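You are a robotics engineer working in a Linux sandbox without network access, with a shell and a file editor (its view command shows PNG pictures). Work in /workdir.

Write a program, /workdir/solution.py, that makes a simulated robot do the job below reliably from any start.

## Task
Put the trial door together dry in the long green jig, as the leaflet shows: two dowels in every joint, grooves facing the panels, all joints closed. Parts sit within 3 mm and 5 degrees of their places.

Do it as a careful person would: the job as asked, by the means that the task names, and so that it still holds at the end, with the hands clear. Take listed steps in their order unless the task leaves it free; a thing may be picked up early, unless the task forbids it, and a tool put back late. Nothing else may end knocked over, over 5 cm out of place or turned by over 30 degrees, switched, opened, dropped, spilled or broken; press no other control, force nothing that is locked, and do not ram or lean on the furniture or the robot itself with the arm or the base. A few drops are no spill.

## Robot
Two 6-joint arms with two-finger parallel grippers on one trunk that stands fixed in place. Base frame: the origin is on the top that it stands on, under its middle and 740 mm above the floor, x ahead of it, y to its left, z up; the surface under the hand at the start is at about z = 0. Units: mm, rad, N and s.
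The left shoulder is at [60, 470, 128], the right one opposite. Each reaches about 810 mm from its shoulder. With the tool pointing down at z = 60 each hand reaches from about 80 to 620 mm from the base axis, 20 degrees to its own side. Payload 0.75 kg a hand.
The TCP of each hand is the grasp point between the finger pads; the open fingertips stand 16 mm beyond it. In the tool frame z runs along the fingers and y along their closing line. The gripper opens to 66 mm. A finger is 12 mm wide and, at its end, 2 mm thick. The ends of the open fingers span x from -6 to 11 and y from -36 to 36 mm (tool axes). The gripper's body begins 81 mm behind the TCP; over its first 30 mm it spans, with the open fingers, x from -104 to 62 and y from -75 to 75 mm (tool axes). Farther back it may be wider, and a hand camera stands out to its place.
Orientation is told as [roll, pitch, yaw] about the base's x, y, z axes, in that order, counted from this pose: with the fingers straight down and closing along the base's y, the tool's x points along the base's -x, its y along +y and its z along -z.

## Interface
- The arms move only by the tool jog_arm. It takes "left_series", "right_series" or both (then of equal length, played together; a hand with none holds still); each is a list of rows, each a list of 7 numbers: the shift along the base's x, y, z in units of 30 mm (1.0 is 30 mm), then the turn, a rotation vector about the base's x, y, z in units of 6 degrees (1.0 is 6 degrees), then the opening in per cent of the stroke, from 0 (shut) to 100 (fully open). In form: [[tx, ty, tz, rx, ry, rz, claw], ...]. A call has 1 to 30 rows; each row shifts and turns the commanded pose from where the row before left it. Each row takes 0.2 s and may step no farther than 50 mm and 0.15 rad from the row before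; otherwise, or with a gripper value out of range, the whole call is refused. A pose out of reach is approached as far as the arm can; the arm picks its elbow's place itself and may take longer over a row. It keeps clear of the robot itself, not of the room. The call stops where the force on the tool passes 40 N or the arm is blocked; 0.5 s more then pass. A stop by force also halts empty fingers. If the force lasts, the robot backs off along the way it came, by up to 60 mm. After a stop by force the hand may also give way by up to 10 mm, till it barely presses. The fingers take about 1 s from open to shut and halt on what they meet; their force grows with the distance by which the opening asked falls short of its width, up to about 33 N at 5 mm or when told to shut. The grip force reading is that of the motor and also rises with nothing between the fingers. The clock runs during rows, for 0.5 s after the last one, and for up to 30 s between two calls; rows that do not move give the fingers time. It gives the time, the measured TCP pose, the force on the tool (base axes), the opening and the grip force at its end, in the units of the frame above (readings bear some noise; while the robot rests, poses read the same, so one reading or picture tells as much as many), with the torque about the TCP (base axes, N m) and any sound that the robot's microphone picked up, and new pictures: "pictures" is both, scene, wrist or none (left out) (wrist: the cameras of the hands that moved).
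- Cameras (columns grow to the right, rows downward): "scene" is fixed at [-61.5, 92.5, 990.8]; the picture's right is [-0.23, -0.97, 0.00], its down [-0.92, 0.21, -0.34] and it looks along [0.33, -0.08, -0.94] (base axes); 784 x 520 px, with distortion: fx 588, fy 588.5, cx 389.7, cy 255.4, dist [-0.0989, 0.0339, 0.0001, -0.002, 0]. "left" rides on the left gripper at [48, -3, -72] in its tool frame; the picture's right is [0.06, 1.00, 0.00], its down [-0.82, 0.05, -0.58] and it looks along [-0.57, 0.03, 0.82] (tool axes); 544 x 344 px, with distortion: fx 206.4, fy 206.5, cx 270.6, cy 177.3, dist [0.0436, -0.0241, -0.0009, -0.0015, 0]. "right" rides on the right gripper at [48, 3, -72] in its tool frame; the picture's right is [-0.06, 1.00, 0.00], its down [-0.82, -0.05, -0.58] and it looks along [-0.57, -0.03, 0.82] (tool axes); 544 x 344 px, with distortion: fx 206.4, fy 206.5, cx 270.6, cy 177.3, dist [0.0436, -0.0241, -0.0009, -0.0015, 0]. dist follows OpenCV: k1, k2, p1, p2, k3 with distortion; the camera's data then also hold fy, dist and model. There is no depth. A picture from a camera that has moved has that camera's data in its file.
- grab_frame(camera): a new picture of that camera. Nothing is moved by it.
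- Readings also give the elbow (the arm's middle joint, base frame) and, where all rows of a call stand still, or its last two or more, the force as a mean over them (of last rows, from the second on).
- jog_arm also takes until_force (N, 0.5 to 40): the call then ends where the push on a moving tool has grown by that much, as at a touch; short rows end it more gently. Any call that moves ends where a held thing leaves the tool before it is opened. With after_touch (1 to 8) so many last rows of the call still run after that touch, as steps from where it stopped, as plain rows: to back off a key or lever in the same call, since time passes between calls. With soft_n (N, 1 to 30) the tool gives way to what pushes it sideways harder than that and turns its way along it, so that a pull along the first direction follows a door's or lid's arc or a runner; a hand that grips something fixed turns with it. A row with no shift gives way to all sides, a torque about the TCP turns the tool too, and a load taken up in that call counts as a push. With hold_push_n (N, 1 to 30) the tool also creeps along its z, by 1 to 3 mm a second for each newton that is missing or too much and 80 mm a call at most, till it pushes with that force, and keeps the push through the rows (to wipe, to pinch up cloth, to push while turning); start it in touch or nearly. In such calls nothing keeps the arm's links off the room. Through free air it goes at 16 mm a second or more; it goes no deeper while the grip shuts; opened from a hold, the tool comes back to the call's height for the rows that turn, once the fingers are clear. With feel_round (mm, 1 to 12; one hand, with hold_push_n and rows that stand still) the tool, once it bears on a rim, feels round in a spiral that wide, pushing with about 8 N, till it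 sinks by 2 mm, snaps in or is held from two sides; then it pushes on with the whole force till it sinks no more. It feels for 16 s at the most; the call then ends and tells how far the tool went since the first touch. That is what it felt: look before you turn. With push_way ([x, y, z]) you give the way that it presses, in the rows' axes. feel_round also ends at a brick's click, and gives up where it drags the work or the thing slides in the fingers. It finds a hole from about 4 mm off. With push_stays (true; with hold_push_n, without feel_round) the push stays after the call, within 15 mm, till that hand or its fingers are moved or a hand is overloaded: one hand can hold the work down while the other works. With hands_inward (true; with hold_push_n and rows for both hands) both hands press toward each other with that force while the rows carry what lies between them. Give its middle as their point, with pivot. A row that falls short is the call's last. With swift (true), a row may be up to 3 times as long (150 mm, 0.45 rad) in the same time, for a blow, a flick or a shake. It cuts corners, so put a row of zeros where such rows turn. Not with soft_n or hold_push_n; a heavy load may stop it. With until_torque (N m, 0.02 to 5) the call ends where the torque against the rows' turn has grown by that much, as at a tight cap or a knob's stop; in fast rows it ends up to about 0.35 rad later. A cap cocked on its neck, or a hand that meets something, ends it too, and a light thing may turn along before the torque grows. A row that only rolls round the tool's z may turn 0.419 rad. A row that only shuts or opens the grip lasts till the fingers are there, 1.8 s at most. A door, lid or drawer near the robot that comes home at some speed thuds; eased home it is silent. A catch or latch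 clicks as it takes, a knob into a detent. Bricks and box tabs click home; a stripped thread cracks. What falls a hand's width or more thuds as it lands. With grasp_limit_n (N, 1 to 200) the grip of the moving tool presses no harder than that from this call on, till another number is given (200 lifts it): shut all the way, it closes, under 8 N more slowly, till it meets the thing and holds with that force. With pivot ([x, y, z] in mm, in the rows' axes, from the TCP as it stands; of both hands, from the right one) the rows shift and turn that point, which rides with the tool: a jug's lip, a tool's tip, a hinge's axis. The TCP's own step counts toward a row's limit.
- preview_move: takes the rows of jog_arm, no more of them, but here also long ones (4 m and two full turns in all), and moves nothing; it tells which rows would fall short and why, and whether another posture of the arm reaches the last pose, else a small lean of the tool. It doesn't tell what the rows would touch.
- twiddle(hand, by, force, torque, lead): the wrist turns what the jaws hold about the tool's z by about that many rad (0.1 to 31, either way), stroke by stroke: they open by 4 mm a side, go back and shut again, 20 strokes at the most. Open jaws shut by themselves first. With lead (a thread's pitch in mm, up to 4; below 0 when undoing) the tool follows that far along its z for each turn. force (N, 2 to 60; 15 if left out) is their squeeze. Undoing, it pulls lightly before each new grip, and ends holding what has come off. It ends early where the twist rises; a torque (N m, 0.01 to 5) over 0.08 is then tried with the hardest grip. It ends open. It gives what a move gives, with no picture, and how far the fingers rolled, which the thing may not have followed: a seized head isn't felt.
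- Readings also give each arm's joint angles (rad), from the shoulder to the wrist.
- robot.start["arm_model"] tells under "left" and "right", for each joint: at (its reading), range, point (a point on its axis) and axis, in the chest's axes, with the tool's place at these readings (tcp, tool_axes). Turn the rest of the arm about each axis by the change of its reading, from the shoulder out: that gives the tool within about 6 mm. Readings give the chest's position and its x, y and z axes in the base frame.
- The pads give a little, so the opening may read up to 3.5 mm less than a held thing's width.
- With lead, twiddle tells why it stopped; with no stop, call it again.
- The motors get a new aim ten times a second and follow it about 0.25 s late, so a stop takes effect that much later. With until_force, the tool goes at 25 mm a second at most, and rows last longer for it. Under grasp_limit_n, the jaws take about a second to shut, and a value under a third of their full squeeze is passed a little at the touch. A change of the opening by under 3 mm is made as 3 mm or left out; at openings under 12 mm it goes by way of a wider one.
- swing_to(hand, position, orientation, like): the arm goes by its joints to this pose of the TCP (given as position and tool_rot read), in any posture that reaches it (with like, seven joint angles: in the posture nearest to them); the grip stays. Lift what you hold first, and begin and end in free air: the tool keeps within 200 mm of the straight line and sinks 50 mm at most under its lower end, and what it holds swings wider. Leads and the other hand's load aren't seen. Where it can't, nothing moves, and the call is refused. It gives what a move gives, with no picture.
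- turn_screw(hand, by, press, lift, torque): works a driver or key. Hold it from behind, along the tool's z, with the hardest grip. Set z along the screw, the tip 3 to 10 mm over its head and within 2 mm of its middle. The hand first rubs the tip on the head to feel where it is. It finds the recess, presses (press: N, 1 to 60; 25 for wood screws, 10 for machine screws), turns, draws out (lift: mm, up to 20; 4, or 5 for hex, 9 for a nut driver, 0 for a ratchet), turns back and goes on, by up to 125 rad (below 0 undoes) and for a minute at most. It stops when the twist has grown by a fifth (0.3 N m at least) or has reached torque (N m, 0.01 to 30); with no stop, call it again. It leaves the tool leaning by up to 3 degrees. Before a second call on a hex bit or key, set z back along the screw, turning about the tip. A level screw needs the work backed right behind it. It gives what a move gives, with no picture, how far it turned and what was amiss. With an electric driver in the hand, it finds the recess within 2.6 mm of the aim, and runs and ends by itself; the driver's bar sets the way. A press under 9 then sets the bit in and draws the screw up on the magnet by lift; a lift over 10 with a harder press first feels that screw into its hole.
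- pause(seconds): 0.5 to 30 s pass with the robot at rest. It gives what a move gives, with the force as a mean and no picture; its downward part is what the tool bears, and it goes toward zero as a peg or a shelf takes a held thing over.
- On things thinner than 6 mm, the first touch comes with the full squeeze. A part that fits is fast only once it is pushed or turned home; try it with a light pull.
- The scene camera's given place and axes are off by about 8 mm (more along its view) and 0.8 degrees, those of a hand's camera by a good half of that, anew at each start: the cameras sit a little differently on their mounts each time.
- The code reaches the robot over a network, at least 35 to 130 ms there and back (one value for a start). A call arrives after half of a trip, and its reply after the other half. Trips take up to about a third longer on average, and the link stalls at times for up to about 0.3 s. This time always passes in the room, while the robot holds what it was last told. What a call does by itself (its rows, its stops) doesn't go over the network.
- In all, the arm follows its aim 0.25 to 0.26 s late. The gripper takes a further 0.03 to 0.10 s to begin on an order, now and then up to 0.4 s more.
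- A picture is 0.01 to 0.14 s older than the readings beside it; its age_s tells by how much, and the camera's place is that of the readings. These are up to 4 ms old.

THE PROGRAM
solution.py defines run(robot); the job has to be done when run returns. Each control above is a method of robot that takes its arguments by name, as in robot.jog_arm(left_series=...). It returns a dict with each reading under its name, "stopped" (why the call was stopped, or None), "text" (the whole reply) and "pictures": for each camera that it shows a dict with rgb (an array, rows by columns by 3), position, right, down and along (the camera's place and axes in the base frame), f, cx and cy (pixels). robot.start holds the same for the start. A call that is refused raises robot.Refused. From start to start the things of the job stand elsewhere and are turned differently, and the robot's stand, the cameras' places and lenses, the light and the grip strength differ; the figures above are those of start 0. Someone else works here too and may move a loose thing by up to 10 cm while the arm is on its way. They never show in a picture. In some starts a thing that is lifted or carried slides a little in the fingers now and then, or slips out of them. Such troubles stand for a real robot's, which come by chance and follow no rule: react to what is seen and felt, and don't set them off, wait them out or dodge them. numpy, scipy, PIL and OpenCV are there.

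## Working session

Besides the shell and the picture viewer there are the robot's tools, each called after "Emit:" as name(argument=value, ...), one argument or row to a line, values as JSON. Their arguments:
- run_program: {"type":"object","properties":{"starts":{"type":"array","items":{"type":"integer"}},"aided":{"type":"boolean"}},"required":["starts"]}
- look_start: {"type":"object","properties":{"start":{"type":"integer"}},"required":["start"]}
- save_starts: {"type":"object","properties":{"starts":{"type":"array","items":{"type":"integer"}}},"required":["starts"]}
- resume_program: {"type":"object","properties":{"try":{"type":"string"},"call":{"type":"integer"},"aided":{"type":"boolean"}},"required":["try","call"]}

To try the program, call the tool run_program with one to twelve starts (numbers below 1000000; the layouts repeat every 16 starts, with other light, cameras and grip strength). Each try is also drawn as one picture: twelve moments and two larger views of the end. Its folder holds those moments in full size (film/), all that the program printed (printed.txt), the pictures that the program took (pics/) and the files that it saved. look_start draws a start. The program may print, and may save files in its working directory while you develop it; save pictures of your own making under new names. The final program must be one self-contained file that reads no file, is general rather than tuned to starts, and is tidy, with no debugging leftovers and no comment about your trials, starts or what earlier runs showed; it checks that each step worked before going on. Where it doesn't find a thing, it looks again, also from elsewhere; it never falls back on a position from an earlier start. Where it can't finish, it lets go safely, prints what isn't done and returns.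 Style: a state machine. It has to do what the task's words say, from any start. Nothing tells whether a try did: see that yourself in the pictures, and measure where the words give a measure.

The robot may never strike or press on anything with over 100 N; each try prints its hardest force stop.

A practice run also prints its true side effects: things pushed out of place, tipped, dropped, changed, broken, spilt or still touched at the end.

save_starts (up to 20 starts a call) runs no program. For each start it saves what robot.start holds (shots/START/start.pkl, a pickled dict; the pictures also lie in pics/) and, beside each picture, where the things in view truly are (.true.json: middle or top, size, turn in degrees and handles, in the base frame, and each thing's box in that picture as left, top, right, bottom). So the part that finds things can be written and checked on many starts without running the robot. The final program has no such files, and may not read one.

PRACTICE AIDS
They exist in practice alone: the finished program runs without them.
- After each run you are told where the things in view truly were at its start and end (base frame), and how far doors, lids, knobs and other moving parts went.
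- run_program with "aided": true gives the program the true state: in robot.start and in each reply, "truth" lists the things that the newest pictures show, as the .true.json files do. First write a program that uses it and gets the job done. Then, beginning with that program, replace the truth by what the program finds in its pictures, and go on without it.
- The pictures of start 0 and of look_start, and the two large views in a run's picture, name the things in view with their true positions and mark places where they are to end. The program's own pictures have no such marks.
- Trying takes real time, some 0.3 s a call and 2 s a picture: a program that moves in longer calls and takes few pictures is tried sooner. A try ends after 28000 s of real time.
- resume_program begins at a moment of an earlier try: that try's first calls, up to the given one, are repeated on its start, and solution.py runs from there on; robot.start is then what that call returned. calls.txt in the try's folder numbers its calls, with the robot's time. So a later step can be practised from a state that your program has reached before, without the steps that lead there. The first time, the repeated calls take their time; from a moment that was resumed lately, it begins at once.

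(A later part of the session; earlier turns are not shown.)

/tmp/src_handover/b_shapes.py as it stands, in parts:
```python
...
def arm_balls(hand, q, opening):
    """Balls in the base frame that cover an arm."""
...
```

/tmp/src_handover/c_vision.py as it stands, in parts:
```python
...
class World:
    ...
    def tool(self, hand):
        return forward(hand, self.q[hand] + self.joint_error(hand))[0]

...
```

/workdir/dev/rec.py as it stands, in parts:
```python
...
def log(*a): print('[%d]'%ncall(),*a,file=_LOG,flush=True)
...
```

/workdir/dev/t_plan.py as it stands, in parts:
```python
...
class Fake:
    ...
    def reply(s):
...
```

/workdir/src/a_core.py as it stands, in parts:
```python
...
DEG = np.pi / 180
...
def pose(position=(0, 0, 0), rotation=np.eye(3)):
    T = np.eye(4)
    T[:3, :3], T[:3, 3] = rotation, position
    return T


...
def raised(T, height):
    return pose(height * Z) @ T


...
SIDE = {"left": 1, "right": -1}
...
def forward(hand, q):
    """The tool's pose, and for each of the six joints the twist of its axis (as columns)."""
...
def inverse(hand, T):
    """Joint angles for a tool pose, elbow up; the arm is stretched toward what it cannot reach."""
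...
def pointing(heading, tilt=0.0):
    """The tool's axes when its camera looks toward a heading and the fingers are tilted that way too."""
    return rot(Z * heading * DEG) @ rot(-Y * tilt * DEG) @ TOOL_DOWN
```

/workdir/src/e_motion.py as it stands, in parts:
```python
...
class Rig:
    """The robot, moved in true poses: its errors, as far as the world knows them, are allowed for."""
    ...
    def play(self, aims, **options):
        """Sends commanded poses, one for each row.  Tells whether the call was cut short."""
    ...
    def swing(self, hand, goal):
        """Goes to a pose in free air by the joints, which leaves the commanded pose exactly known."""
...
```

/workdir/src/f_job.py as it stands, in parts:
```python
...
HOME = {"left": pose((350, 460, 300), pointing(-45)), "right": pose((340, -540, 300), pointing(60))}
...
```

```bash
cd /workdir && cat src/f_job.py
```

```text
# ----------------------------------------------------------------------------------- the job

HOME = {"left": pose((350, 460, 300), pointing(-45)), "right": pose((340, -540, 300), pointing(60))}
APPROACH = 13.0  # the gap up to which a part is carried before it is aimed by sight

# Where the left hand looks round from, counted from the jig's middle, with heading and tilt.  The right mirrors it.
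OUTLOOKS = (((-40, 170, 260), 0, 0), ((60, 290, 290), -90, 0), ((-10, 170, 270), 50, 0), ((-80, 130, 140), 0, 20),
            ((-30, 150, 120), -70, 0), ((0, 170, 200), -90, 30), ((110, 190, 260), -20, 0))


class Piece:
    """A place in the door: what goes there, on which piece it sits and where, and which hand puts it there."""

    def __init__(self, name, shape, hand, support, seat, sideways=0):
        self.name, self.shape, self.hand, self.support, self.seat = name, shape, hand, support, seat
        self.sideways = sideways  # it is slid in from the left (1) or right (-1), so that groove and panel meet
        self.body, self.done = None, False
        self.entry = {LOWER_RAIL: JIG_TOP - JIG_FLOOR, PANEL: GROOVE_DEEP, UPPER_RAIL: DOWEL_LONG - UPRIGHT_BORE,
                      DOWEL: support and support.shape.size[2] - seat[2, 3]}.get(shape, DOWEL_LONG - RAIL_BORE)


def leaflet(jig, middle_hand):
    """The pieces in the leaflet's order.  Uprights and panels, whose order is free, begin on the given hand's side."""
    rail = Piece("bottom rail", LOWER_RAIL, "left", jig, pose(JIG_FLOOR * Z))
    groove = RAIL_HIGH - GROOVE_DEEP
    filling = [Piece("right stile", STILE, "left", rail, pose((0, JOINTS[2], RAIL_HIGH))),
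               Piece("right panel", PANEL, "right", rail, pose((0, JOINTS[2] / 2, groove))),
               Piece("muntin", MUNTIN, "left", rail, pose((0, JOINTS[1], RAIL_HIGH))),
               Piece("left panel", PANEL, "right", rail, pose((0, JOINTS[0] / 2, groove))),
               Piece("left stile", STILE, "left", rail, pose((0, JOINTS[0], RAIL_HIGH)) @ HALF_TURN)]
    lower, upper = [], []
    for upright, hand in zip(filling[::-2], ("left", "left", "right")):
        for y in sorted(HOLES, reverse=hand == "right"):
            bore = pose(upright.seat[:3, 3] + y * Y)
            lower.append(Piece("dowel under the " + upright.name, DOWEL, hand, rail, raised(bore, -RAIL_BORE)))
            upper.append(Piece("dowel in the " + upright.name, DOWEL, hand, upright,
                               inv(upright.seat) @ raised(bore, UPRIGHT_LONG - UPRIGHT_BORE)))
    top = Piece("top rail", UPPER_RAIL, "right", rail, pose((RAIL_HIGH + UPRIGHT_LONG) * Z))
    filling = filling[::-SIDE[middle_hand]]
    for piece in filling[1:]:
        piece.sideways = -SIDE[middle_hand]
    return [rail, *lower, *filling, *upper, top]


class Job:
    """The state machine.  Each state is a method that returns the name of the next one."""

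    def __init__(self, robot):
        self.rig = Rig(robot)
        self.world = self.rig.world
        self.state, self.pieces, self.watched = "survey", [], {}
        self.jig = self.rack = self.piece = self.part = self.hand = self.grip = None

    def run(self):
        while self.state:
            if self.state != 'take_stock': save(self, '%s %s t=%.0f' % (self.state, self.piece and self.piece.name, self.rig.reply['time_s']))
            self.state = getattr(self, self.state)()

    # -- looking

    def outlooks(self, hand):
        middle, side = self.world.place(self.jig)[:3, 3] * (1, 1, 0), SIDE[hand]
        return [pose(middle + np.multiply(place, (1, side, 1)), pointing(heading * side, tilt))
                for place, heading, tilt in OUTLOOKS]

    def look(self, cameras, *bodies):
        """Takes pictures and fits the fixed things and these bodies.  Tells the share found of the last one."""
        found = []
        for camera in cameras:
            picture = self.rig.picture(camera)
            fits = [self.world.observe(picture, body) for body in dict.fromkeys((self.jig, self.rack, *bodies))]
            found.append(fits[-1])
            log('  look', camera, ' '.join('%.2f/%d' % x for x in fits)); save(self)
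        shares, counts = np.array(found).T
        return shares @ counts / max(counts.sum(), 1)

    def watch(self, hand, target, other_poses):
        """Puts a hand's camera where it sees a point from the front, out of the other arm's way."""
        world, side = self.world, SIDE[hand]
        space = Space(self.rig, hand, other_poses=[world.tool(OTHER[hand]), *other_poses], opening=66.0)
        last, there = self.watched.get(hand, (np.inf, None))
        if norm(target - last) < 30 and span(world.tool(hand), there) < 15 and space.room(there) > 10:
            return
        views = product((180, 210, 250, 300, 360), (45, 33, 57, 22, 70, 12), (72, 60, 82, 48), (12, 34))
        for distance, swing, slant, dip in sorted(views, key=lambda v: v[0] + 2 * abs(v[1] - 45) + 2 * abs(v[2] - 72)):
            heading = (swing - 90) * side
            sight, axes = pointing(heading, slant)[:, 2] * distance, pointing(heading, slant - dip)
            T = pose(target - sight - axes @ world.mount[hand].value[:3, 3], axes)
            if space.room(T, 5) > 20 and world.cast(target - sight, sight[None])[0][0] > 1 - 45 / distance:
                log('  watch', hand, distance, swing, slant, dip)
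                self.rig.arms[hand].opening, self.watched[hand] = 66.0, (target, T)
                return self.rig.travel(hand, T)
        raise Trouble("there is no place to watch from")

    def make_way(self, hand, poses):
        """Sends the other arm home if it is in the way of these poses."""
        other = OTHER[hand]
        if Space(self.rig, other, floor=0.0, ignore=self.world.bodies, other_poses=poses).room(self.world.tool(other)) < 15:
            self.rig.travel(other, HOME[other])

    # -- the piece in hand

    def seat(self, piece=None):
        piece = piece or self.piece
        return self.world.place(piece.support.body) @ piece.seat

    def hover(self, gap):
        """The part's pose at a gap from where it first meets the door."""
        piece = self.piece
        if not piece.sideways:
            return self.seat() @ pose((piece.entry + gap) * Z)
        return self.seat() @ pose((0, piece.sideways * (gap + 4), 29)) @ turn(-3.5 * DEG * piece.sideways * X, self.lip())

    def lip(self):
        """The point of the part that first meets the door."""
        return -self.piece.sideways * self.piece.shape.size[1] / 2 * Y

    def neighbours(self):
        """The seated bodies round the present piece's place, from the bottom up."""
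        y = self.seat()[1, 3]
        near = [p.body for p in self.pieces if p.done and p is not self.piece and
                abs(self.seat(p)[1, 3] - y) < (p.shape.size[1] + self.piece.shape.size[1]) / 2 + 20]
        return [b for b in near if b.shape is not DOWEL or self.piece.shape is not DOWEL]

    def miss(self, goal, point):
        """By how much a point of the part, and its axes, are off a pose, in the jig's axes."""
        off = difference(self.world.place(self.part) @ pose(point), goal @ pose(point))
        return (off.reshape(2, 3) @ self.world.place(self.jig)[:3, :3]).ravel()

    def bring(self, *places, **options):
        self.rig.go(self.hand, *(place @ inv(self.part.place.value) for place in places), **options)

    def look_at_load(self, cameras, slack=1.0):
        if abs(self.rig.width(self.hand) - self.part.shape.size[0] + 1) > 2.2:
            raise Trouble("the part has left the hand")
        pinch = apply(inv(self.part.place.value), FINGERTIP - 4 * Z)
        self.world.loosen(self.part, np.multiply(slack, (0.02, 0.1, 0.1, 0.003, 0.001, 0.0005)), pinch)
        if self.pieces[0].done:
            self.world.loosen(self.pieces[0].body, np.multiply(slack, (0.03, 0.1, 0.02, 1e-4, 0.001, 1e-4)), 15 * Z)
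        return self.look(cameras, *self.neighbours(), self.part)

    def choose_grip(self, hand, sources):
        """One of the part's poses, and a pose of the tool in its axes that suits it there and at its seat."""
        shape, side, places = self.piece.shape, SIDE[hand], (self.hover(APPROACH), self.seat())
        space = Space(self.rig, hand, 5.0, [self.part], [HOME[OTHER[hand]]], shape.size[0] + 16)
        facing = HALF_TURN if self.seat()[0, 0] < 0 else np.eye(4)
        depths = {DOWEL: (9,), LOWER_RAIL: (13,)}.get(shape, (20, 16, 12))
        offsets = [y for y in (0, 5, -5, 15, 30, 40, 46) if abs(y) < max(shape.size[1] / 2 - 12, 1)]
        best, least = (None, None), np.inf
        for depth, offset, tilt in product(depths, offsets, range(0, 63, 3)):
            cost = tilt + abs(offset) - depth
            grip = facing @ pose((0, offset * side, shape.size[2] - depth), pointing(-90 * side, tilt)) @ pose(-FINGERTIP)
            apart = box_distance(apply(grip, HAND_BALLS[:, :3]) - shape.limits.mean(0), shape.size / 2)
            if cost >= least or (apart < HAND_BALLS[:, 3] + 3).any():
                continue
            cost += 2 * max(48 - inverse(hand, places[0] @ grip)[2] / DEG, 0)
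            later = min(space.room(place @ grip, 7) for place in places)
            for source in sources:
                room = min(later, *(space.room(raised(source @ grip, up), 4) for up in (0, 25, 50)))
                if room > -1 and cost + 4 * max(5 - room, 0) < least:
                    best, least = (source, grip), cost + 4 * max(5 - room, 0)
                    log('  grip', hand, depth, offset, tilt, round(room, 1), round(inverse(hand, places[0] @ grip)[2] / DEG))
        return best

    # -- states

    def survey(self):
        """Finds the jig and the rack, and learns the arms' errors while the hands look round."""
        rig, world = self.rig, self.world
        for hand in SIDE:
            if world.tool(hand)[2, 3] < 280:
                rig.play({hand: [raised(rig.arms[hand].aim, up) for up in (20, 40, 60)]})
            rig.swing(hand, HOME[hand])
        scene, *pictures = (rig.picture(camera) for camera in ("scene", *SIDE))
        self.jig, self.rack = (find_standing(world, [scene], shape, 1, spread=(10, 30, 1.5, 0.002, 0.002, 0.05))[0]
                               for shape in (JIG, RACK))
        self.rack.shape = FULL_RACK
        for body in (self.jig, self.rack):
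            if world.place(body)[0, 0] < 0:
                world.turn_about(body)
        for count in range(len(OUTLOOKS)):
            rig.move({hand: [self.outlooks(hand)[count]] for hand in SIDE})
            for hand in SIDE:
                picture = rig.picture(hand)
                if count == 0:
                    world.see_fingers(picture)
                    world.mask(picture)
                if count in (0, 3) and hand == "left":
                    for body in (self.jig, self.rack):
                        world.loosen(body, (1, 8, 0.5, 0.001, 0.001, 0.003))
                fits = [world.observe(picture, body) for body in (self.jig, self.rack)]
                log('  look', hand, ' '.join('%.2f/%d' % x for x in fits))
                pictures += [picture] * bool(world.tool(hand)[2, 3] > 230)
        self.pictures = [world.mask(picture) for picture in pictures]
        rig.take(rig.reply)
        return "take_stock"

    def take_stock(self):
        """Finds the parts, and tells the rails apart by their bores and the uprights by their grooves."""
        rig, world, pictures = self.rig, self.world, self.pictures
        rails = find_standing(world, pictures, UPPER_RAIL, 2, 3, 22)
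        uprights = find_standing(world, pictures, ANY_UPRIGHT, 3, 6, 36)
        for _ in range(2):
            find_standing(world, pictures, PANEL, 1, 6, 36, (4, 4, 3, 0.01, 0.02, 0.04))
        floor = RAIL_HIGH - GROOVE_DEEP
        bores = [min(shade(world, pictures, rail, [(0, y + d, floor) for d in HOLES], 8 * Y) for y in JOINTS)
                 for rail in rails]
        rails[int(np.argmin(bores))].shape = LOWER_RAIL
        rig.take(rig.reply)
        top = np.mean([apply(world.place(body), UPRIGHT_LONG * Z) for body in uprights], 0)
        for place, heading, tilt in (((0, -45, 50), 60, 0), ((0, 10, 50), -90, 25)):
            rig.travel("left", pose(top + place, pointing(heading, tilt)))
            pictures.append(rig.picture("left"))
            fits = [world.observe(pictures[-1], body) for body in (self.jig, *uprights)]
            log('  look', ' '.join('%.2f/%d' % x for x in fits))
        ends = np.array([[shade(world, pictures, body, [(0, y, UPRIGHT_LONG - z) for z in range(10, 100, 10)], 4.5 * X)
                          for y in (WIDE / 2, -WIDE / 2)] for body in uprights])
        log('bores', np.round(bores, 2), 'ends', np.round(ends, 2).tolist())
        for body, (ahead, behind) in zip(uprights, ends):
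            body.shape = MUNTIN if max(ahead, behind) == ends.max(1).min() else STILE
            if behind < ahead:
                world.turn_about(body)
        rig.take(rig.reply)
        log('jig', fmt(world.place(self.jig)), [world.errors[h][0].value / DEG for h in SIDE])
        log('\n'.join('%s %s' % (b.shape.size, fmt(inv(world.place(self.jig)) @ world.place(b))) for b in world.bodies[1:]))
        self.rack.shape, self.pictures = RACK, []
        for y, *_ in FULL_RACK.pegs:
            world.add(DOWEL, pose((0, y, RACK_FLOOR)), (0.2, 0.2, 0.3, 0.005, 0.005, 1e-4), self.rack)
        jig = Piece("jig", JIG, None, None, np.eye(4))
        jig.body = self.jig
        self.pieces = leaflet(jig, "left" if world.place(self.jig)[1, 3] > 62 else "right")
        return "choose"

    def choose(self):
        """Picks the next piece, a part for it, and the way to grip that part."""
        world = self.world
        self.piece = piece = next((p for p in self.pieces if not p.done), None)
        if piece is None:
            return "finish"
        spare = [b for b in world.bodies if b.shape is piece.shape and b.bearer in (None, self.rack)]
        self.part = max(spare, key=lambda b: world.place(b)[:3, 1] @ self.seat()[:3, 1] if piece.shape is STILE else
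                        world.place(b)[1, 3] * (SIDE[piece.hand] if piece.shape is DOWEL else 1))
        source = world.place(self.part)
        sources = [source] + [source @ HALF_TURN] * (piece.shape is not STILE)
        for self.hand in (piece.hand, OTHER[piece.hand]):
            source, self.grip = self.choose_grip(self.hand, sources)
            if source is not None:
                if source is not sources[0]:
                    world.turn_about(self.part)
                return "reach"
        raise Trouble("there is no way to grip the part")

    def reach(self):
        """Brings the open hand over the part and looks at it from close by."""
        rig, world, hand, part = self.rig, self.world, self.hand, self.part
        self.make_way(hand, [raised(world.place(part) @ self.grip, up) for up in (0, 60)] + [self.hover(APPROACH) @ self.grip])
        rig.arms[hand].opening = part.shape.size[0] + 16
        rig.travel(hand, raised(world.place(part) @ self.grip, 45))
        if part.bearer is None:
            world.loosen(part, (1, 1, 0.3, 0.002, 0.004, 0.005) if part.shape is not PANEL else (12, 2, 2, 0.005, 0.03, 0.03))
        self.look([hand], part)
        return "grasp"

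    def close_on(self, hand, grip):
        rig, world, part = self.rig, self.world, self.part
        for _ in range(3):
            rig.go(hand, world.place(part) @ grip, step=8)
            off = difference(world.tool(hand), world.place(part) @ grip)[:3]
            log('  grasp off', off)
            if norm(off) < 1.6:
                break
        rig.jaws(hand, 0.0)
        log('  width', rig.width(hand), rig.reply[hand + '_gripper_force'])
        if abs(rig.width(hand) - part.shape.size[0] + 1) > 2.2:
            raise Trouble("the fingers did not close on the part")
        place = inv(world.tool(hand)) @ world.place(part)
        pinch = apply(inv(place), FINGERTIP - 4 * Z) * (0, 1, 1)
        place = turn(np.cross(place[:3, 0], Y * np.sign(place[1, 0])), apply(place, pinch)) @ place
        place[1, 3] -= apply(place, pinch)[1]
        world.put(part, hand, place, (0.3, 0.4, 0.4, 0.01, 0.01, 0.008), pinch)

    def grasp(self):
        rig, world, hand = self.rig, self.world, self.hand
        self.close_on(hand, self.grip)
        start = world.tool(hand)
        rig.go(hand, raised(start, 36), step=6)
        log('  lifted', fd(difference(world.tool(hand), start)), rig.force(hand))
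        rig.go(hand, raised(start, 55))
        self.look_at_load([hand], 4)
        log('  held', fd(difference(self.grip @ self.part.place.value, np.eye(4))))
        return "carry"

    def carry(self):
        hold = inv(self.part.place.value)
        poses = [self.hover(APPROACH) @ hold, self.seat() @ hold]
        self.make_way(self.hand, poses)
        self.rig.travel(self.hand, poses[0])
        self.watch(OTHER[self.hand], apply(self.hover(0), self.lip()), poses)
        self.look_at_load([OTHER[self.hand], self.hand], 4)
        log('  held', fd(difference(self.grip @ self.part.place.value, np.eye(4))))
        return "align"

    def nudge(self, goal, point, limits, **options):
        held = self.part.place.value
        self.rig.nudge(self.hand, goal @ inv(held), apply(held, point), limits, **options)

    def settle(self, goal, point, limits):
        """Moves the part till it is seen within limits of a pose, which is reckoned anew after each look."""
        for attempt in range(6):
            for _ in range(5):
                if (np.abs(self.miss(goal(), point)) < limits).all():
                    break
                self.nudge(goal(), point, limits)
                log('   nudge', fd(self.miss(goal(), point)))
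            self.look_at_load([OTHER[self.hand], self.hand])
            off = self.miss(goal(), point)
            log('  align', fd(off))
            if (np.abs(off) < np.multiply(limits, 1.2 + 0.15 * attempt)).all():
                return
        raise Trouble("the part cannot be brought into line")

    def limits(self):
        _, long, high = self.piece.shape.size
        return np.array([0.45, 0.5, 2.0, min(3 / long, 2.5 / high, 0.02), min(2.5 / high, 0.02), min(1.6 / long, 0.04)])

    def align(self):
        self.settle(lambda: self.hover(5), self.lip(), self.limits() * ((2, 3, 1, 1, 1, 1) if self.piece.sideways else 1))
        return "slide" if self.piece.sideways else "lower"

    def slide(self):
        """Slides the part's lower end onto its neighbour; as the hand goes on, the upper end follows."""
        lifted, top = pose(27 * Z), self.lip() + 150 * Z
        self.bring(self.hover(0), self.hover(-9), step=0.7, sway=(3, 0))
        log('  slid', fd(self.miss(self.seat() @ lifted, self.lip())), self.rig.force(self.hand))
        self.look_at_load([OTHER[self.hand], self.hand], 8)
        log('  slid', fd(self.miss(self.seat() @ lifted, self.lip())))
        tilt = self.miss(self.seat(), top)[3]
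        self.bring(self.seat() @ lifted @ pose(-self.piece.sideways * Y) @ turn(0.6 * tilt * X, top), step=0.7, sway=(2, 0))
        self.look_at_load([OTHER[self.hand], self.hand], 8)
        log('  swung', fd(self.miss(self.seat() @ lifted, self.lip())), fd(self.miss(self.seat() @ lifted, top)), self.rig.force(self.hand))
        self.settle(lambda: self.seat() @ pose((self.piece.entry + 5) * Z), 0 * Z, self.limits() * (1.6, 1.3, 1, 1, 1, 1))
        return "lower"

    def lower(self):
        """Lowers the part onto its seat, pushing as hard as the grip allows."""
        push, height = 0.0, self.miss(self.seat(), 0 * Z)[2]
        while push <= 8 and height > 0.5:
            self.nudge(self.seat() @ pose(max(height - 4, -1) * Z), 0 * Z, self.limits() * (1, 1, 0.5, 1, 1, 1),
                       push=-push * Z, sway=(3, 3) if push else (0, 0))
            before, height = height, self.miss(self.seat(), 0 * Z)[2]
            log('  lower', push, fd(self.miss(self.seat(), 0 * Z)), self.rig.force(self.hand))
            push += 4 * (before - height < 2 or push >= 8)
        self.look_at_load([OTHER[self.hand], self.hand], 5)
        log('  lowered', fd(self.miss(self.seat(), 0 * Z)))
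        return "release"

    def release(self):
        rig, world, hand, piece = self.rig, self.world, self.hand, self.piece
        height = max(self.miss(self.seat(), 0 * Z)[2], 0)
        rig.go(hand, world.tool(hand), push=0 * Z)
        rig.jaws(hand, piece.shape.size[0] + 14)
        log('  opened', fd(self.miss(self.seat(), 0 * Z)), rig.force(hand))
        world.put(self.part, piece.support.body, piece.seat @ pose(height * Z), (0.2, 0.2 if piece.shape in (DOWEL, STILE, MUNTIN) else 0.8, 2.5, 0.004, 0.006, 0.002))
        rig.go(hand, raised(world.tool(hand), 34), step=10)
        piece.body = self.part
        self.look([OTHER[hand], hand], *self.neighbours(), self.part)
        log('  released', piece.name, fd(self.miss(self.seat(), 0 * Z)))
        return "check" if piece.shape in (LOWER_RAIL, PANEL) else "press"

    def press_at(self, point, down_to):
        """Presses on a point of the part with shut fingers till it is down to a height over its seat, or sticks."""
        rig, world = self.rig, self.world
        top = apply(world.place(self.part), point)
        for tilt, hand in product(range(0, 65, 5), (self.hand, OTHER[self.hand])):
            tip = FINGERTIP + X * min(tilt / 3, 5)
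            finger = pose(rotation=pointing(-90 * SIDE[hand], tilt)) @ pose(-tip)
            if Space(rig, hand, 5.0, [self.part], [HOME[OTHER[hand]]], 1.0).room(pose(top + 8 * Z) @ finger, 7) > 0:
                break
        self.make_way(hand, [pose(top + up * Z) @ finger for up in (-20, 20)])
        rig.arms[hand].opening = 0.0
        rig.travel(hand, pose(top + 10 * Z) @ finger)
        rig.jaws(hand, 0.0)
        self.look([hand], *self.neighbours(), self.part)
        for _ in range(3):
            top = apply(world.place(self.part), point)
            rig.nudge(hand, pose(top + 3 * Z) @ finger, tip, (0.5, 0.5, 1.5, 0.03, 0.03, 0.05))
            if norm((apply(world.tool(hand), tip) - top)[:2]) < 0.8:
                break
        home = apply(self.seat(), point)
        log('  press', hand, tilt, top - home, apply(world.tool(hand), tip) - home)
        push, height = 4.0, top[2] - home[2]
        try:
            while push <= 24 and height > down_to and rig.force(hand)[2] < 32:
                rig.go(hand, pose(home + max(height - 2, 0) * Z) @ finger, step=2, push=-push * Z, sway=(4, 4) if height > 2.5 else (0, 0))
                off = apply(world.tool(hand), tip) - home
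                log('  press', push, off, rig.force(hand))
                push += 5 * (height - off[2] < 2)
                height = off[2]
            rig.go(hand, world.tool(hand), push=0 * Z)
        except Stopped:
            pass
        log('  eased', apply(world.tool(hand), tip) - home, rig.force(hand))
        rig.go(hand, raised(world.tool(hand), 20), step=10)
        return height

    def press(self):
        piece, world = self.piece, self.world
        if piece.shape is UPPER_RAIL:
            for down_to in (10, 5, -5):
                for y in JOINTS:
                    height = self.press_at(np.array([0, y, RAIL_HIGH]), down_to)
        else:
            height = self.press_at(piece.shape.size[2] * Z, -5)
        world.put(self.part, piece.support.body, piece.seat @ pose(max(height, 0) * Z), (0.2, 0.2, 1.5, 0.004, 0.006, 0.002))
        return "check"

    def check(self):
        self.look([OTHER[self.hand], self.hand], *self.neighbours(), self.part)
        log('  RESULT', self.piece.name, fd(self.miss(self.seat(), 0 * Z)))
        self.piece.done = True
        return "choose"

    def finish(self):
        for hand in SIDE:
            self.rig.travel(hand, HOME[hand])


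def run(robot):
    Job(robot).run()
```

```bash
cd /workdir && for f in dev/mk.py dev/go.py dev/rec.py dev/dbg.py dev/x2lib.py dev/x2.py dev/sid.py dev/z.py dev/sh.py dev/lg dev/lr dev/ed.py; do echo "=== $f"; cat $f; done; ls; ls tries | tail -30
```

```text
=== dev/mk.py
"""mk.py script [try call]: builds solution.py from src, the recorder and a dev script."""
import sys,glob,pickle,base64
s=''.join(open(f).read() for f in sorted(glob.glob('/workdir/src/[a-z]_*.py')))
if len(sys.argv)>1:
    s+=open('/workdir/dev/rec.py').read()+open(sys.argv[1]).read()
if len(sys.argv)>2:
    ck=pickle.load(open(f'/workdir/runs/{sys.argv[2]}/ck.pkl','rb'))[1]; n=int(sys.argv[3])
    s+='\nRESUME=(%d,%r)\n'%(n,base64.b64encode(ck[n]))
open('/workdir/solution.py','w').write(s); compile(s,'solution','exec')
=== dev/go.py
@recorded
def run(robot):
    if 'RESUME' in globals():
        job=resume(robot)
        if 'time_s' in robot.start: job.rig.take(robot.start)
    else: job=Job(robot)
    try: job.run()
    finally:
        print('state',job.state,job.piece and job.piece.name,'done',sum(p.done for p in job.pieces))
=== dev/rec.py


import pickle, time, traceback, io, base64, zlib
np.set_printoptions(precision=2,suppress=True,linewidth=200)
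_LOG=open('log.txt','w')
_REC=[]
_BASE=[0]
def ncall(): return _BASE[0]+len(_REC)-1
def log(*a): print('[%d]'%ncall(),*a,file=_LOG,flush=True)
def fmt(T): return '%s %s'%(np.round(T[:3,3],1),np.round(Rotation.from_matrix(T[:3,:3]).as_euler('xyz',degrees=True),2))
def fd(d): return np.round(np.r_[d[:3],d[3:]/DEG],2)
def extra(t): return [l for l in t.split('\n') if not l.startswith(('left_','right_','chest','time_s')) and 'joints allow' not in l]
class Recorder:
    def __init__(s,robot): s._r=robot; s.start=robot.start; s.Refused=robot.Refused; _REC.append(('start',{},robot.start))
    def __getattr__(s,n):
        def f(**k):
            r=getattr(s._r,n)(**k); _REC.append((n,k,r))
            if r.get('stopped'): log('STOP',r['stopped'][:150])
            return r
        return f
class _P(pickle.Pickler):
    def persistent_id(s,o):
        if isinstance(o,Recorder): return 'ROBOT'
        if isinstance(o,Shape) or (isinstance(o,type) and o.__module__==Shape.__module__):
            return next(k for k,v in globals().items() if v is o)
def dumps(o):
    b=io.BytesIO(); _P(b).dump(o); return zlib.compress(b.getvalue(),1)
_CK={}
def save(o,name=''):
    _CK[ncall()]=dumps(o); log('CHECKPOINT',name)
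def resume(robot):
    class U(pickle.Unpickler):
        def persistent_load(s,k): return robot if k=='ROBOT' else globals()[k]
    _BASE[0]=RESUME[0]
    return U(io.BytesIO(zlib.decompress(base64.b64decode(RESUME[1])))).load()
def _pack():
    out=[]
    for n,k,r in _REC:
        r=dict(r); r['pictures']={c:dict(p,rgb=cv2.imencode('.png',np.ascontiguousarray(p['rgb']))[1]) for c,p in (r.get('pictures') or {}).items()}
        out.append((n,k,r))
    pickle.dump(out,open('rec.pkl','wb')); pickle.dump((_BASE[0],_CK),open('ck.pkl','wb'))
def recorded(main):
    def run(robot):
        t0=time.time()
        try: main(Recorder(robot))
        except Exception: log(traceback.format_exc()); print(traceback.format_exc()[-300:])
        log('real',time.time()-t0); _pack()
    return run
=== dev/dbg.py
import sys,pickle,glob,time
exec(''.join(open(f).read() for f in sorted(glob.glob('/workdir/src/[a-z]_*.py'))))
np.set_printoptions(precision=2,suppress=True,linewidth=200)
def toolof(d,h): return pose(d[h+'_position'],Rotation.from_euler('xyz',d[h+'_tool_rot']).as_matrix()@TOOL_DOWN)
def picof(d,c):
    return Picture(c,d['pictures'][c],d)
def worldof(d):
    return World(picof(d,'scene').told,{h:inv(toolof(d,h))@picof(d,h).told for h in SIDE},{h:read_posture(d,h) for h in SIDE})
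def sheet(ims,c,name='/workdir/pics/a.png'):
    H=max(i.shape[0] for i in ims);W=max(i.shape[1] for i in ims)
    ims=[cv2.copyMakeBorder(i,0,H-i.shape[0],0,W-i.shape[1],0) for i in ims]
    while len(ims)%c: ims.append(ims[0]*0)
    cv2.imwrite(name,np.vstack([np.hstack(ims[i:i+c]) for i in range(0,len(ims),c)])[:,:,::-1])
def overlay(w,p,sc=2,bodies=None):
    im=p.rgb.copy(); im[~p.free]=im[~p.free]//2+np.uint8([0,0,60])
    im=cv2.resize(im,None,fx=sc,fy=sc,interpolation=cv2.INTER_CUBIC)
    for b in bodies or w.bodies:
        P=w.outline(p,b)[0]; q=np.round((p.pixels(apply(w.view(p,b)[0],P))+.5)*sc-.5).astype(int); [cv2.circle(im,(int(a),int(b)),int(sc//3),(255,0,255),-1) for a,b in q]
    return im
def loadrec(run):
    R=pickle.load(open(f'/workdir/runs/{run}/rec.pkl','rb')); out=[]; last=None
    for n,k,r in R:
        if 'time_s' in r: last=r
        d=dict(last); d.update(call=n,args=k,text=r['text'],pictures={c:dict(p,rgb=cv2.imdecode(p['rgb'],1)) for c,p in r['pictures'].items()}); out.append(d)
    return out
def extra(t): return [l for l in t.split('\n') if not l.startswith(('left_','right_','chest','time_s')) and 'joints allow' not in l]
import io,zlib
def fmt(T): return '%s %s'%(np.round(T[:3,3],1),np.round(Rotation.from_matrix(T[:3,:3]).as_euler('xyz',degrees=True),2))
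def fd(d): return np.round(np.r_[d[:3],d[3:]/DEG],2)
class Run:
    """A recorded try: r[call] is the reply, r.pic(call) the picture, r.state(call) the last checkpoint up to that call."""
    def __init__(s,name):
        s.R=pickle.load(open(f'/workdir/runs/{name}/rec.pkl','rb')); s.base,s.ck=pickle.load(open(f'/workdir/runs/{name}/ck.pkl','rb'))
    def __getitem__(s,n):
        i=n-s.base; c,k,r=s.R[i]; last=next(x[2] for x in s.R[i::-1] if 'time_s' in x[2])
        return dict(last,call=c,args=k,text=r['text'],pictures={c:dict(p,rgb=cv2.imdecode(p['rgb'],1)) for c,p in r['pictures'].items()})
    def pics(s,a=0,b=10**6): return [i+s.base for i,x in enumerate(s.R) if x[0]=='grab_frame' and a<=i+s.base<=b]
    def pic(s,n,w=None):
        d=s[n]; p=picof(d,list(d['pictures'])[0]); return w.mask(p) if w else p
    def state(s,n):
        class U(pickle.Unpickler):
            def persistent_load(s,k): return None if k=='ROBOT' else globals()[k]
        return U(io.BytesIO(zlib.decompress(s.ck[max([k for k in s.ck if k<=n] or [min(s.ck)])]))).load()
def crop(im,c,half,sc=1):
    c=(np.array(c)*sc).astype(int); h=(np.array(half)*sc).astype(int)
    im=cv2.copyMakeBorder(im,h[1],h[1],h[0],h[0],0); c=np.clip(c,0,np.array(im.shape[1::-1])-2*h)
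    return im[c[1]:c[1]+2*h[1],c[0]:c[0]+2*h[0]]
def label(im,t):
    im=np.ascontiguousarray(im); cv2.putText(im,str(t),(3,14),0,.5,(0,255,255),1); return im
=== dev/x2lib.py
def regrip(j,depth):
    g=pose((0,0,DOWEL_LONG-depth),pointing(-90*SIDE[j.hand]))@pose(-FINGERTIP); j.rig.travel(j.hand,raised(j.world.place(j.part)@g,30)); j.close_on(j.hand,g)
def st(j,t): print(' ',t,fd(j.miss(j.seat(),0*Z)),j.rig.force(j.hand))
def measure(j,t):
    rig,w=j.rig,j.world
    if rig.arms[j.hand].aim_known: rig.go(j.hand,w.tool(j.hand),push=0*Z)
    rig.jaws(j.hand,20); w.put(j.part,j.piece.support.body,j.piece.seat@pose(7*Z),(.3,.3,5,.02,.02,1e-4),10*Z)
    rig.go(j.hand,raised(w.tool(j.hand),34)); s=j.look([OTHER[j.hand],j.hand],*j.neighbours(),j.part)
    m=j.miss(j.seat(),0*Z); print(t,'=>',fd(m),'%.2f'%s); return m[2]
def twist(j,push):
    rig,w,h=j.rig,j.world,j.hand
    rig.go(h,raised(w.tool(h),-1),step=2,push=-push*Z); st(j,'push')
    for k in range(2):
        T,c=raised(w.tool(h),-1),w.place(j.part)[:3,3]
        rig.go(h,*[turn(Z*a*DEG,c)@T for a in (20,-20,0)],step=12,push=-push*Z); st(j,'twist')
def rock(j,push,amp):
    rig,w,h=j.rig,j.world,j.hand
    rig.go(h,raised(w.tool(h),-1),step=2,push=-push*Z); st(j,'push')
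    for k in range(2):
        T,c=raised(w.tool(h),-1),w.place(j.part)[:3,3]
        rig.go(h,*[turn(np.array([np.cos(a),np.sin(a),0])*amp*DEG*np.sin(a/4),c)@T for a in np.linspace(0,4*np.pi,17)],step=12,push=-push*Z); st(j,'rock')
def builtin(j,**k):
    rig,h=j.rig,j.hand
    rig.play({h:[rig.arms[h].aim]*25},**k); print('  ',extra(rig.reply['text']),rig.reply['stopped']); st(j,str(k)); rig.arms[h].restart(read_pose(rig.reply,h),False)
=== dev/x2.py
def regrip(j,depth):
    g=pose((0,0,DOWEL_LONG-depth),pointing(-90*SIDE[j.hand]))@pose(-FINGERTIP); j.rig.travel(j.hand,raised(j.world.place(j.part)@g,30)); j.close_on(j.hand,g)
def st(j,t): print(' ',t,fd(j.miss(j.seat(),0*Z)),j.rig.force(j.hand))
def measure(j,t):
    rig,w=j.rig,j.world
    if rig.arms[j.hand].aim_known: rig.go(j.hand,w.tool(j.hand),push=0*Z)
    rig.jaws(j.hand,20); w.put(j.part,j.piece.support.body,j.piece.seat@pose(7*Z),(.3,.3,5,.02,.02,1e-4),10*Z)
    rig.go(j.hand,raised(w.tool(j.hand),34)); s=j.look([OTHER[j.hand],j.hand],*j.neighbours(),j.part)
    m=j.miss(j.seat(),0*Z); print(t,'=>',fd(m),'%.2f'%s); return m[2]
def twist(j,push):
    rig,w,h=j.rig,j.world,j.hand
    rig.go(h,raised(w.tool(h),-1),step=2,push=-push*Z); st(j,'push')
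    for k in range(2):
        T,c=raised(w.tool(h),-1),w.place(j.part)[:3,3]
        rig.go(h,*[turn(Z*a*DEG,c)@T for a in (20,-20,0)],step=12,push=-push*Z); st(j,'twist')
def rock(j,push,amp):
    rig,w,h=j.rig,j.world,j.hand
    rig.go(h,raised(w.tool(h),-1),step=2,push=-push*Z); st(j,'push')
    for k in range(2):
        T,c=raised(w.tool(h),-1),w.place(j.part)[:3,3]
        rig.go(h,*[turn(np.array([np.cos(a),np.sin(a),0])*amp*DEG*np.sin(a/4),c)@T for a in np.linspace(0,4*np.pi,17)],step=12,push=-push*Z); st(j,'rock')
def builtin(j,**k):
    rig,h=j.rig,j.hand
    rig.play({h:[rig.arms[h].aim]*25},**k); print('  ',extra(rig.reply['text']),rig.reply['stopped']); st(j,str(k)); rig.arms[h].restart(read_pose(rig.reply,h),False)
@recorded
def run(robot):
    j=resume(robot); rig,w,h=j.rig,j.world,j.hand
    regrip(j,12)
    for dx,dy in ((0,0),(0,.6),(0,1.2),(0,1.8),(0,-.6),(0,-1.2),(0,-1.8),(0,5),(0.8,0),(-0.8,0),(5,0)):
        j.bring(j.hover(4),step=3); F=rig.force(h); j.look_at_load(SIDE,4)
        lim=np.array([.25,.25,1.5,.012,.012,.1])
        for _ in range(6):
            j.nudge(j.hover(3)@pose((dx,dy,0)),0*Z,lim)
            if (np.abs(j.miss(j.hover(3)@pose((dx,dy,0)),0*Z))<lim).all(): break
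        j.look_at_load(SIDE,2); s='up %.0f %s'%(F[2],fd(j.miss(j.seat(),0*Z))[:5])
        for z,push in ((15,0),(13,0),(11,0),(10,3)):
            j.nudge(j.seat()@pose((dx,dy,z)),0*Z,lim,push=-push*Z); m=j.miss(j.seat(),0*Z); s+=' %s %.0f'%(np.round(m[:3],1),rig.force(h)[2])
            if rig.force(h)[2]>6: break
        print(s); j.look(SIDE)
=== dev/sid.py
exec(open('/workdir/dev/dbg.py').read())
import re
def calls(name):
    R=pickle.load(open(f'/workdir/runs/{name}/rec.pkl','rb')); st={}
    for l in open(f'/workdir/runs/{name}/log.txt'):
        m=re.match(r'\[(\d+)\] CHECKPOINT (\w+) (.*) t=',l)
        if m: st[int(m[1])]=(m[2],m[3])
    aim={}; last=R[0][2]; out=[]; s=('','')
    for i,(n,k,r) in enumerate(R):
        if n=='swing_to': aim[k['hand']]=pose(k['position'],Rotation.from_euler('xyz',k['orientation']).as_matrix()@TOOL_DOWN)
        if n=='jog_arm':
            for h in SIDE:
                if h+'_series' in k and h in aim:
                    C=[inverse(h,aim[h])]
                    for row in k[h+'_series']:
                        aim[h]=pose(aim[h][:3,3]+np.array(row[:3])*30,rot(np.array(row[3:6])*6*DEG)@aim[h][:3,:3]); C.append(inverse(h,aim[h]))
                    if r['stopped'] or 'out of reach' in r['text'] or 'hold_push_n' in k: del aim[h]; continue
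                    out.append(dict(i=i,h=h,C=np.array(C)/DEG,q0=read_posture(last,h)/DEG,q1=read_posture(r,h)/DEG,s=s,F=np.r_[r[h+'_ft_force'],r[h+'_ft_torque']],mean=r.get(h+'_mean force'),t=r['time_s'],
                       later=next((read_posture(x[2],h)/DEG if h+'_series' not in x[1] and x[1].get('hand')!=h else None for x in R[i+1:] if 'time_s' in x[2]),None)))
        if 'time_s' in r: last=r
        s=st.get(i,s)
    return out
if __name__=='__main__':
    D={n:calls(n) for n in sys.argv[1:]}; pickle.dump(D,open('/tmp/sid.pkl','wb'))
=== dev/z.py
"""z.py cols scale half run:call[o][@z] ...: crops round the present seat (o = overlay)"""
exec(open('/workdir/dev/dbg.py').read())
ims=[]; sc=float(sys.argv[2]); half=int(sys.argv[3]); R={}
for a in sys.argv[4:]:
    if ':' in a: name,a=a.split(':')
    a,*z=a.split('@'); r=R.setdefault(name,None) or Run(name); R[name]=r
    n=int(a.rstrip('o')); j=r.state(n); w=j.world; p=r.pic(n,w)
    im=overlay(w,p,sc) if a.endswith('o') else cv2.resize(p.rgb,None,fx=sc,fy=sc,interpolation=cv2.INTER_CUBIC)
    cam=w.camera(p)[0]; pt=np.array([0,0,float(z[0]) if z else 25.])+j.lip()
    c=p.pixels(apply(inv(cam)@j.seat(),pt)); im=crop(im,c,(half,half),sc)
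    if cam[2,1]>0: im=im[::-1,::-1]
    ims.append(label(im,name[-1]+':'+str(n)))
sheet(ims,int(sys.argv[1]))
=== dev/sh.py
"""sh.py run cols scale call... : overlays of the world as it stood after each picture (call suffixed r = raw)"""
exec(open('/workdir/dev/dbg.py').read()); exec(open('/workdir/dev/x0.py').read())
r=Run(sys.argv[1]); ims=[]; sc=float(sys.argv[3])
for a in sys.argv[4:]:
    a,*c=a.split(':'); n=int(a.rstrip('r')); p=r.pic(n)
    if a.endswith('r'): im=cv2.resize(p.rgb,None,fx=sc,fy=sc,interpolation=cv2.INTER_CUBIC)
    else:
        s=r.state(n); w=getattr(s,'w',None) or s.world; w.mask(p); im=overlay(w,p,sc)
    if c: c=list(map(int,c[0].split(','))); im=crop(im,c[:2],c[2:],sc)
    ims.append(label(im,n))
sheet(ims,int(sys.argv[2]))
=== dev/lg
#!/bin/bash
grep -v 'CHECKPOINT $' /workdir/runs/$1*/log.txt | sed 's/np.float64//g' | cut -c1-${3:-220} | tail -n +${2:-1}
=== dev/lr
#!/bin/bash
# lr run from to [width]: log lines between two calls
grep -v 'CHECKPOINT $' /workdir/runs/$1/log.txt | sed 's/np.float64//g; s/CHECKPOINT/##/; s/  */ /g' | awk -v a=$2 -v b=$3 -F'[][]' '/^\[[0-9]+\]/{n=$2} n>=a && n<=b' | cut -c1-${4:-170}
=== dev/ed.py
def sub(f,a,b):
    f='/workdir/src/'+f; s=open(f).read(); assert s.count(a)==1,(f,a,s.count(a)); open(f,'w').write(s.replace(a,b))
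def between(f,a,b,new):
    """replace from the start of a up to the start of b"""
    f='/workdir/src/'+f; s=open(f).read(); assert s.count(a)==1,(f,a,s.count(a)); i=s.index(a); j=s.index(b,i+1) if b else len(s); open(f,'w').write(s[:i]+new+s[j:])
dev
pics
runs
shots
solution.py
src
start0ls: cannot access 'tries': No such file or directory
```

```bash
cd /workdir && ls runs | tail -20; for r in runs/02[0-3]*; do echo "== $r"; cat $r/printed.txt | cut -c1-400 | head -50; done
```

```text
015_start1
015_start7
016_start0
016_start1
016_start2
016_start7
017_start7
018_start7
019_start0
019_start1
019_start2
019_start3
019_start4
019_start5
019_start6
019_start7
020_start2
021_start2
022_start2
023_start2
== runs/020_start2
gripped tool [-1.08 -0.41 13.34  0.19  0.62 -0.12] F [-0.35 -0.04  2.87] slip [-0.7   0.2  -1.33 -0.12 -0.69 -0.  ] share 0.00 ->14.3
4 tool [ 0.13 -0.93 14.12 -0.54  0.48 -0.16] F [ 1.3 -0.5 13. ] slip [ 0.12 -0.02  2.27  0.01  0.15 -0.  ] share 0.00 ->11.8
8 tool [ 0.8  -0.99 11.02 -0.56  0.39 -0.1 ] F [ 3.2 -2.  20.1] slip [ 0.16  0.    0.02  0.    0.27 -0.  ] share 0.00 ->11.0
12 tool [ 0.54 -1.12 10.96 -0.4   0.51 -0.09] F [ 0.3  0.1 18. ] slip [ 0.19  0.01  0.   -0.02  0.1  -0.  ] share 0.00 ->11.0
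16 tool [ 0.51 -0.95 10.62 -0.32  0.52 -0.08] F [-1.   0.5 19.7] slip [ 0.06  0.01 -0.02 -0.01  0.   -0.  ] share 0.00 ->10.5
20 tool [ 0.13 -0.95  8.4  -0.25  0.62  0.03] F [ 2.4 -2.2 21.2] slip [-0.05  0.01 -0.01 -0.01 -0.11  0.  ] share 0.00 ->8.3
24 tool [-0.57 -0.31  2.55  0.21  0.94 -0.08] F [ 2.6 -2.8 20.9] slip [-0.02  0.   -0.01 -0.   -0.03  0.  ] share 0.00 ->2.5
== runs/021_start2
  push [ 0.44 -0.72 13.15  0.02  0.37  0.39] [ 1.8 -2.5 19.2]
  twist [ 0.89 -1.   11.06 -0.09  0.42  0.58] [-0.8  2.1 11.2]
  twist [ 0.62 -1.02  9.2  -0.2   0.55  0.8 ] [-3.9  4.3 10.9]
twist => [ 0.   -0.15  9.79  2.31  0.67 -0.01] 0.68
  push [ 0.86 -0.15  9.68  2.31  0.18 -0.16] [ 0.8 -1.  18.1]
  rock [ 0.34 -0.65  9.    2.   -0.11 -0.39] [ 0.9 -2.8 16.9]
  rock [-0.15 -0.99  7.79  1.72 -0.49 -0.57] [-0.3  1.  14.4]
rock => [ 0.   -0.18  8.99  2.21  0.52 -0.01] 0.80
   ['the left tool went since the first touch: [-0.6, -0.1, -6.1]'] None
  {'hold_push_n': 12, 'feel_round': 2} [ 0.47 -1.05  2.81  1.62  0.28 -0.6 ] [-1.96 -0.81 10.96]
feel => [ 0.09 -0.    4.29  2.41  0.71 -0.01] 0.79
== runs/022_start2
   [] None
  {'hold_push_n': 13} [ 1.1  -1.86 12.29 -0.41  0.06  0.55] [-0.47 -0.33 15.43]
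   dt 5.7
   [] None
  {'hold_push_n': 13} [ 1.06 -2.19 11.96 -0.52  0.04  0.56] [ 0.37 -1.65 16.08]
   dt 5.6
   [] None
  {'hold_push_n': 13} [ 0.96 -2.38 11.92 -0.57  0.06  0.57] [ 0.57 -1.91 15.75]
   dt 5.7
hold => [-0.   -0.01 10.37  0.1  -1.23  0.  ] 0.55
   [] None
  {'hold_push_n': 13, 'soft_n': 1} [ 0.75 -1.04  8.49 -0.21 -1.88 -0.12] [-2.16  2.57 14.93]
   dt 5.7
   [] None
  {'hold_push_n': 13, 'soft_n': 1} [ 0.79 -1.17  8.34 -0.2  -1.87 -0.12] [-3.07  3.7  15.83]
   dt 5.7
   [] None
  {'hold_push_n': 13, 'soft_n': 1} [ 0.82 -1.15  8.25 -0.19 -1.89 -0.12] [-3.06  3.83 15.86]
   dt 5.6
soft => [ 0.15 -0.01 10.34  0.2  -1.64  0.  ] 0.65
   ['the left tool went since the first touch: [-0.1, 1.6, -14.2]', 'stopped in row 25 (left hand): it sank and bears again, or is held from two sides; the commanded pose is now the measured one'] stopped in row 25 (left hand): it sank and bears again, or is held from two sides; the commanded pose is now the measured one
  {'hold_push_n': 13, 'feel_round': 2} [ 0.87  1.39 -4.02 -0.3  -2.08  0.9 ] [-2.29  1.71 10.88]
   dt 17.2
   ['the left tool went since the first touch: [-0.1, 0.0, -0.3]'] None
  {'hold_push_n': 13, 'feel_round': 2} [ 0.97  0.97 -4.28 -0.84 -2.22 -0.27] [-5.2   2.39 10.84]
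   dt 17.4
   ['the left tool went since the first touch: [-0.2, 0.0, 0.0]'] None
  {'hold_push_n': 13, 'feel_round': 2} [ 0.81  0.7  -4.43 -1.4  -2.48  0.94] [-4.7   2.43 11.23]
   dt 17.0
feel => [-0.05  0.05  1.    0.16  0.09  0.  ] 0.58
== runs/023_start2
up -7 [-0.05 -0.34 18.93  0.4  -0.16] [ 0.1 -0.2 17.6] 1 [-0.2 -0.2 16.7] 2 [ 0.4  0.2 12.6] 3 [ 0.5  0.2 12.6] 4
up -1 [-0.58  0.44 17.68  0.74 -0.02] [-0.3  0.6 17.9] 3 [ 0.1  1.4 13.4] 3 [ 0.7  1.4 12.5] 4 [ 0.8  1.5 12.5] 9
up -1 [-0.4   1.27 16.6   0.76  0.13] [-0.3  1.3 16.6] 0 [ 1.4  1.7 13.9] 1 [ 1.1  1.9 11.9] 3 [ 1.3  1.8 11.9] 9
up -1 [-0.48  0.65 17.99  0.23 -0.27] [ 0.3  2.  14.9] 4 [-0.9  1.5 12.7] 3 [ 0.8  2.6 12.5] 3 [-0.4  2.1 11.5] 3
up -5 [-1.32 -0.03 16.3  -0.63  0.81] [ 1.3 -1.  16.3] -1 [ 0.4 -1.5 14.1] 2 [ 0.  -0.9 11.6] 4 [-0.1 -0.8 11.5] 6
up -5 [ 0.11 -1.29 17.83  0.56 -0.57] [-0.6 -1.9 15.9] -0 [-0.2 -1.5 14.4] 1 [ 0.2 -1.4 12.7] 0 [ 0.3 -1.3 10.7] 2
up -2 [ 1.94 -1.66 20.49 -0.72 -0.08] [ 0.3 -3.  14.5] 3 [ 0.9 -1.  13.7] -0 [-0.6 -1.8 12.4] 3 [ 0.2 -0.8 10.9] 4
up -4 [ 1.34  5.17 19.15  1.77 -0.37] [ 0.6  3.5 16.1] 4 [-1.   5.  14.3] 1 [ 0.5  6.8 11. ] 2 [ 0.7  5.8 10.2] 4
up -2 [ 1.77 -0.08 16.22 -0.97 -0.5 ] [ 0.9 -1.3 13.4] 1 [ 1.2  0.6 12.7] 0 [ 0.2 -0.3 12.5] 0 [ 1.1  0.9 11.7] 1
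up -5 [-1.32 -0.33 19.6  -1.19  0.28] [-0.1 -1.3 15.2] 0 [-1.1  0.5 13. ] -2 [-1.   0.7 10.7] 0 [-0.3 -1.   9.5] 3
up -6 [ 5.32 -1.34 18.17  0.07 -1.66] [ 3.9  1.6 14. ] -2 [ 4.8 -0.2 13.9] 0 [ 4.6 -1.5 11.5] -1 [ 4.5  0.4 11.3] 1
```

```bash
cd /workdir && cat > dev/x3.py <<'EOF'
@recorded
def run(robot):
    rig=Rig(robot); w=rig.world
    for hand in SIDE:
        if w.tool(hand)[2, 3] < 280:
            rig.play({hand: [raised(rig.arms[hand].aim, up) for up in (20, 40, 60)]})
        rig.swing(hand, HOME[hand])
    for y,z,tilt in ((150,120,0),(150,260,10),(110,290,25),(330,280,0)):
        for h in SIDE:
            s=SIDE[h]
            rig.swing(h,pose((300,y*s,max(z,270)),pointing(-90*s,tilt)))
            t=rig.reply['time_s']
            rig.swing(h,pose((300,y*s,z),pointing(-90*s,tilt)))
            t1=rig.reply['time_s']
            rig.swing(h,pose((300,y*s,z),pointing(-90*s,tilt)))
            log('swing',t1-t,rig.reply['time_s']-t1)
        c0={h:inverse(h,rig.arms[h].aim) for h in SIDE}; now=np.zeros(6)
        def to(d,n):
            nonlocal now
            d=np.array(d,float)*np.ones(6)
            rig.play({h:[forward(h,c0[h]+x*DEG)[0] for x in list(np.linspace(now,d,n+1)[1:])+[d]] for h in SIDE}); now=d
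            log(' ',d,*[(c0[h]-w.q[h])/DEG+d for h in SIDE])
        log('pose',y,z,tilt,c0['left']/DEG)
        sg=np.array([1,1,-1,1,1,1]); band=np.array([.3,2,1.1,.3,.45,.3])
        to(-sg*(band/2+1),4)
        for k in range(5): to(now-sg*0.1,1)
        to(now+sg*(band+1),4)
        for k in range(5): to(now+sg*0.1,1)
        to(now-sg*(band+0.3),1)
        to(now+sg*(band+0.3),1)
        to(now-sg*(band+0.3),4)
        to(now+sg*(band+0.3),4)
        to(now-sg*(band+0.3),12)
        to(now+sg*(band+0.3),12)
        to(0,2)
        for h in SIDE: rig.swing(h,pose((300,y*SIDE[h],max(z,270)),pointing(-90*SIDE[h],tilt)))
EOF
python3 dev/mk.py dev/x3.py; python3 - <<'EOF'
exec(open('/workdir/dev/dbg.py').read())
for y,z,tilt in ((150,120,0),(150,260,10),(110,290,25),(330,280,0)):
    B=[]
    for h in SIDE:
        s=SIDE[h]; q=inverse(h,pose((300,y*s,z),pointing(-90*s,tilt))); B.append(arm_balls(h,q,66))
    print(q/DEG,(cdist(B[0][:,:3],B[1][:,:3])-B[0][:,3:]-B[1][:,3]).min(), inverse(h,pose((300,y*s,270),pointing(-90*s,tilt)))/DEG)
EOF
```

```text
[ 53.13  10.66  97.2    0.    72.14 -36.87] 72.00000000000003 [ 53.13   8.75  70.81   0.   100.43 -36.87]
[ 49.93   2.79  81.09   6.42  88.44 -39.81] 118.88469300078077 [ 49.93   3.04  78.86   6.42  90.41 -39.59]
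[ 48.95   1.69  79.7   16.39  79.66 -41.3 ] 115.18102907975509 [ 48.95   1.23  84.11  16.63  75.87 -42.45]
[ 30.26 -14.79  95.9    0.    98.88 -59.74] 432.0 [ 30.26 -15.05  98.07   0.    96.97 -59.74]
```

```bash
cd /workdir && sed -i 's/for y,z,tilt in ((150,120,0),(150,260,10),(110,290,25),(330,280,0))/for x,y,z,tilt in ((300,110,140,0),(300,150,260,10),(420,100,280,10),(300,330,280,0))/; s/pose((300,y/pose((x,y/g; s/c0\[h\]+x\*DEG)\[0\] for x in/c0[h]+u*DEG)[0] for u in/' dev/x3.py && python3 dev/mk.py dev/x3.py
```

```text
(no output)
```

Emit:
run_program(
  starts=[2,3],
)

```text
start 2: the program ran to its end; ended at 13 s after 9 calls; force stops 0; side effects: none; picture: runs/024_start2/film.png
truly, at the start (base frame, mm): 
truly, at the end (base frame, mm): 
 1454, in f
    r=getattr(s._r,n)(**k); _REC.append((n,k,r))
           ~~~~~~~~~~~~^^
Refused: it found no way there; nothing moved

start 3: the program ran to its end; ended at 12 s after 9 calls; force stops 0; side effects: none; picture: runs/024_start3/film.png
truly, at the start (base frame, mm): 
truly, at the end (base frame, mm): 
 1454, in f
    r=getattr(s._r,n)(**k); _REC.append((n,k,r))
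           ~~~~~~~~~~~~^^
Refused: it found no way there; nothing moved
```

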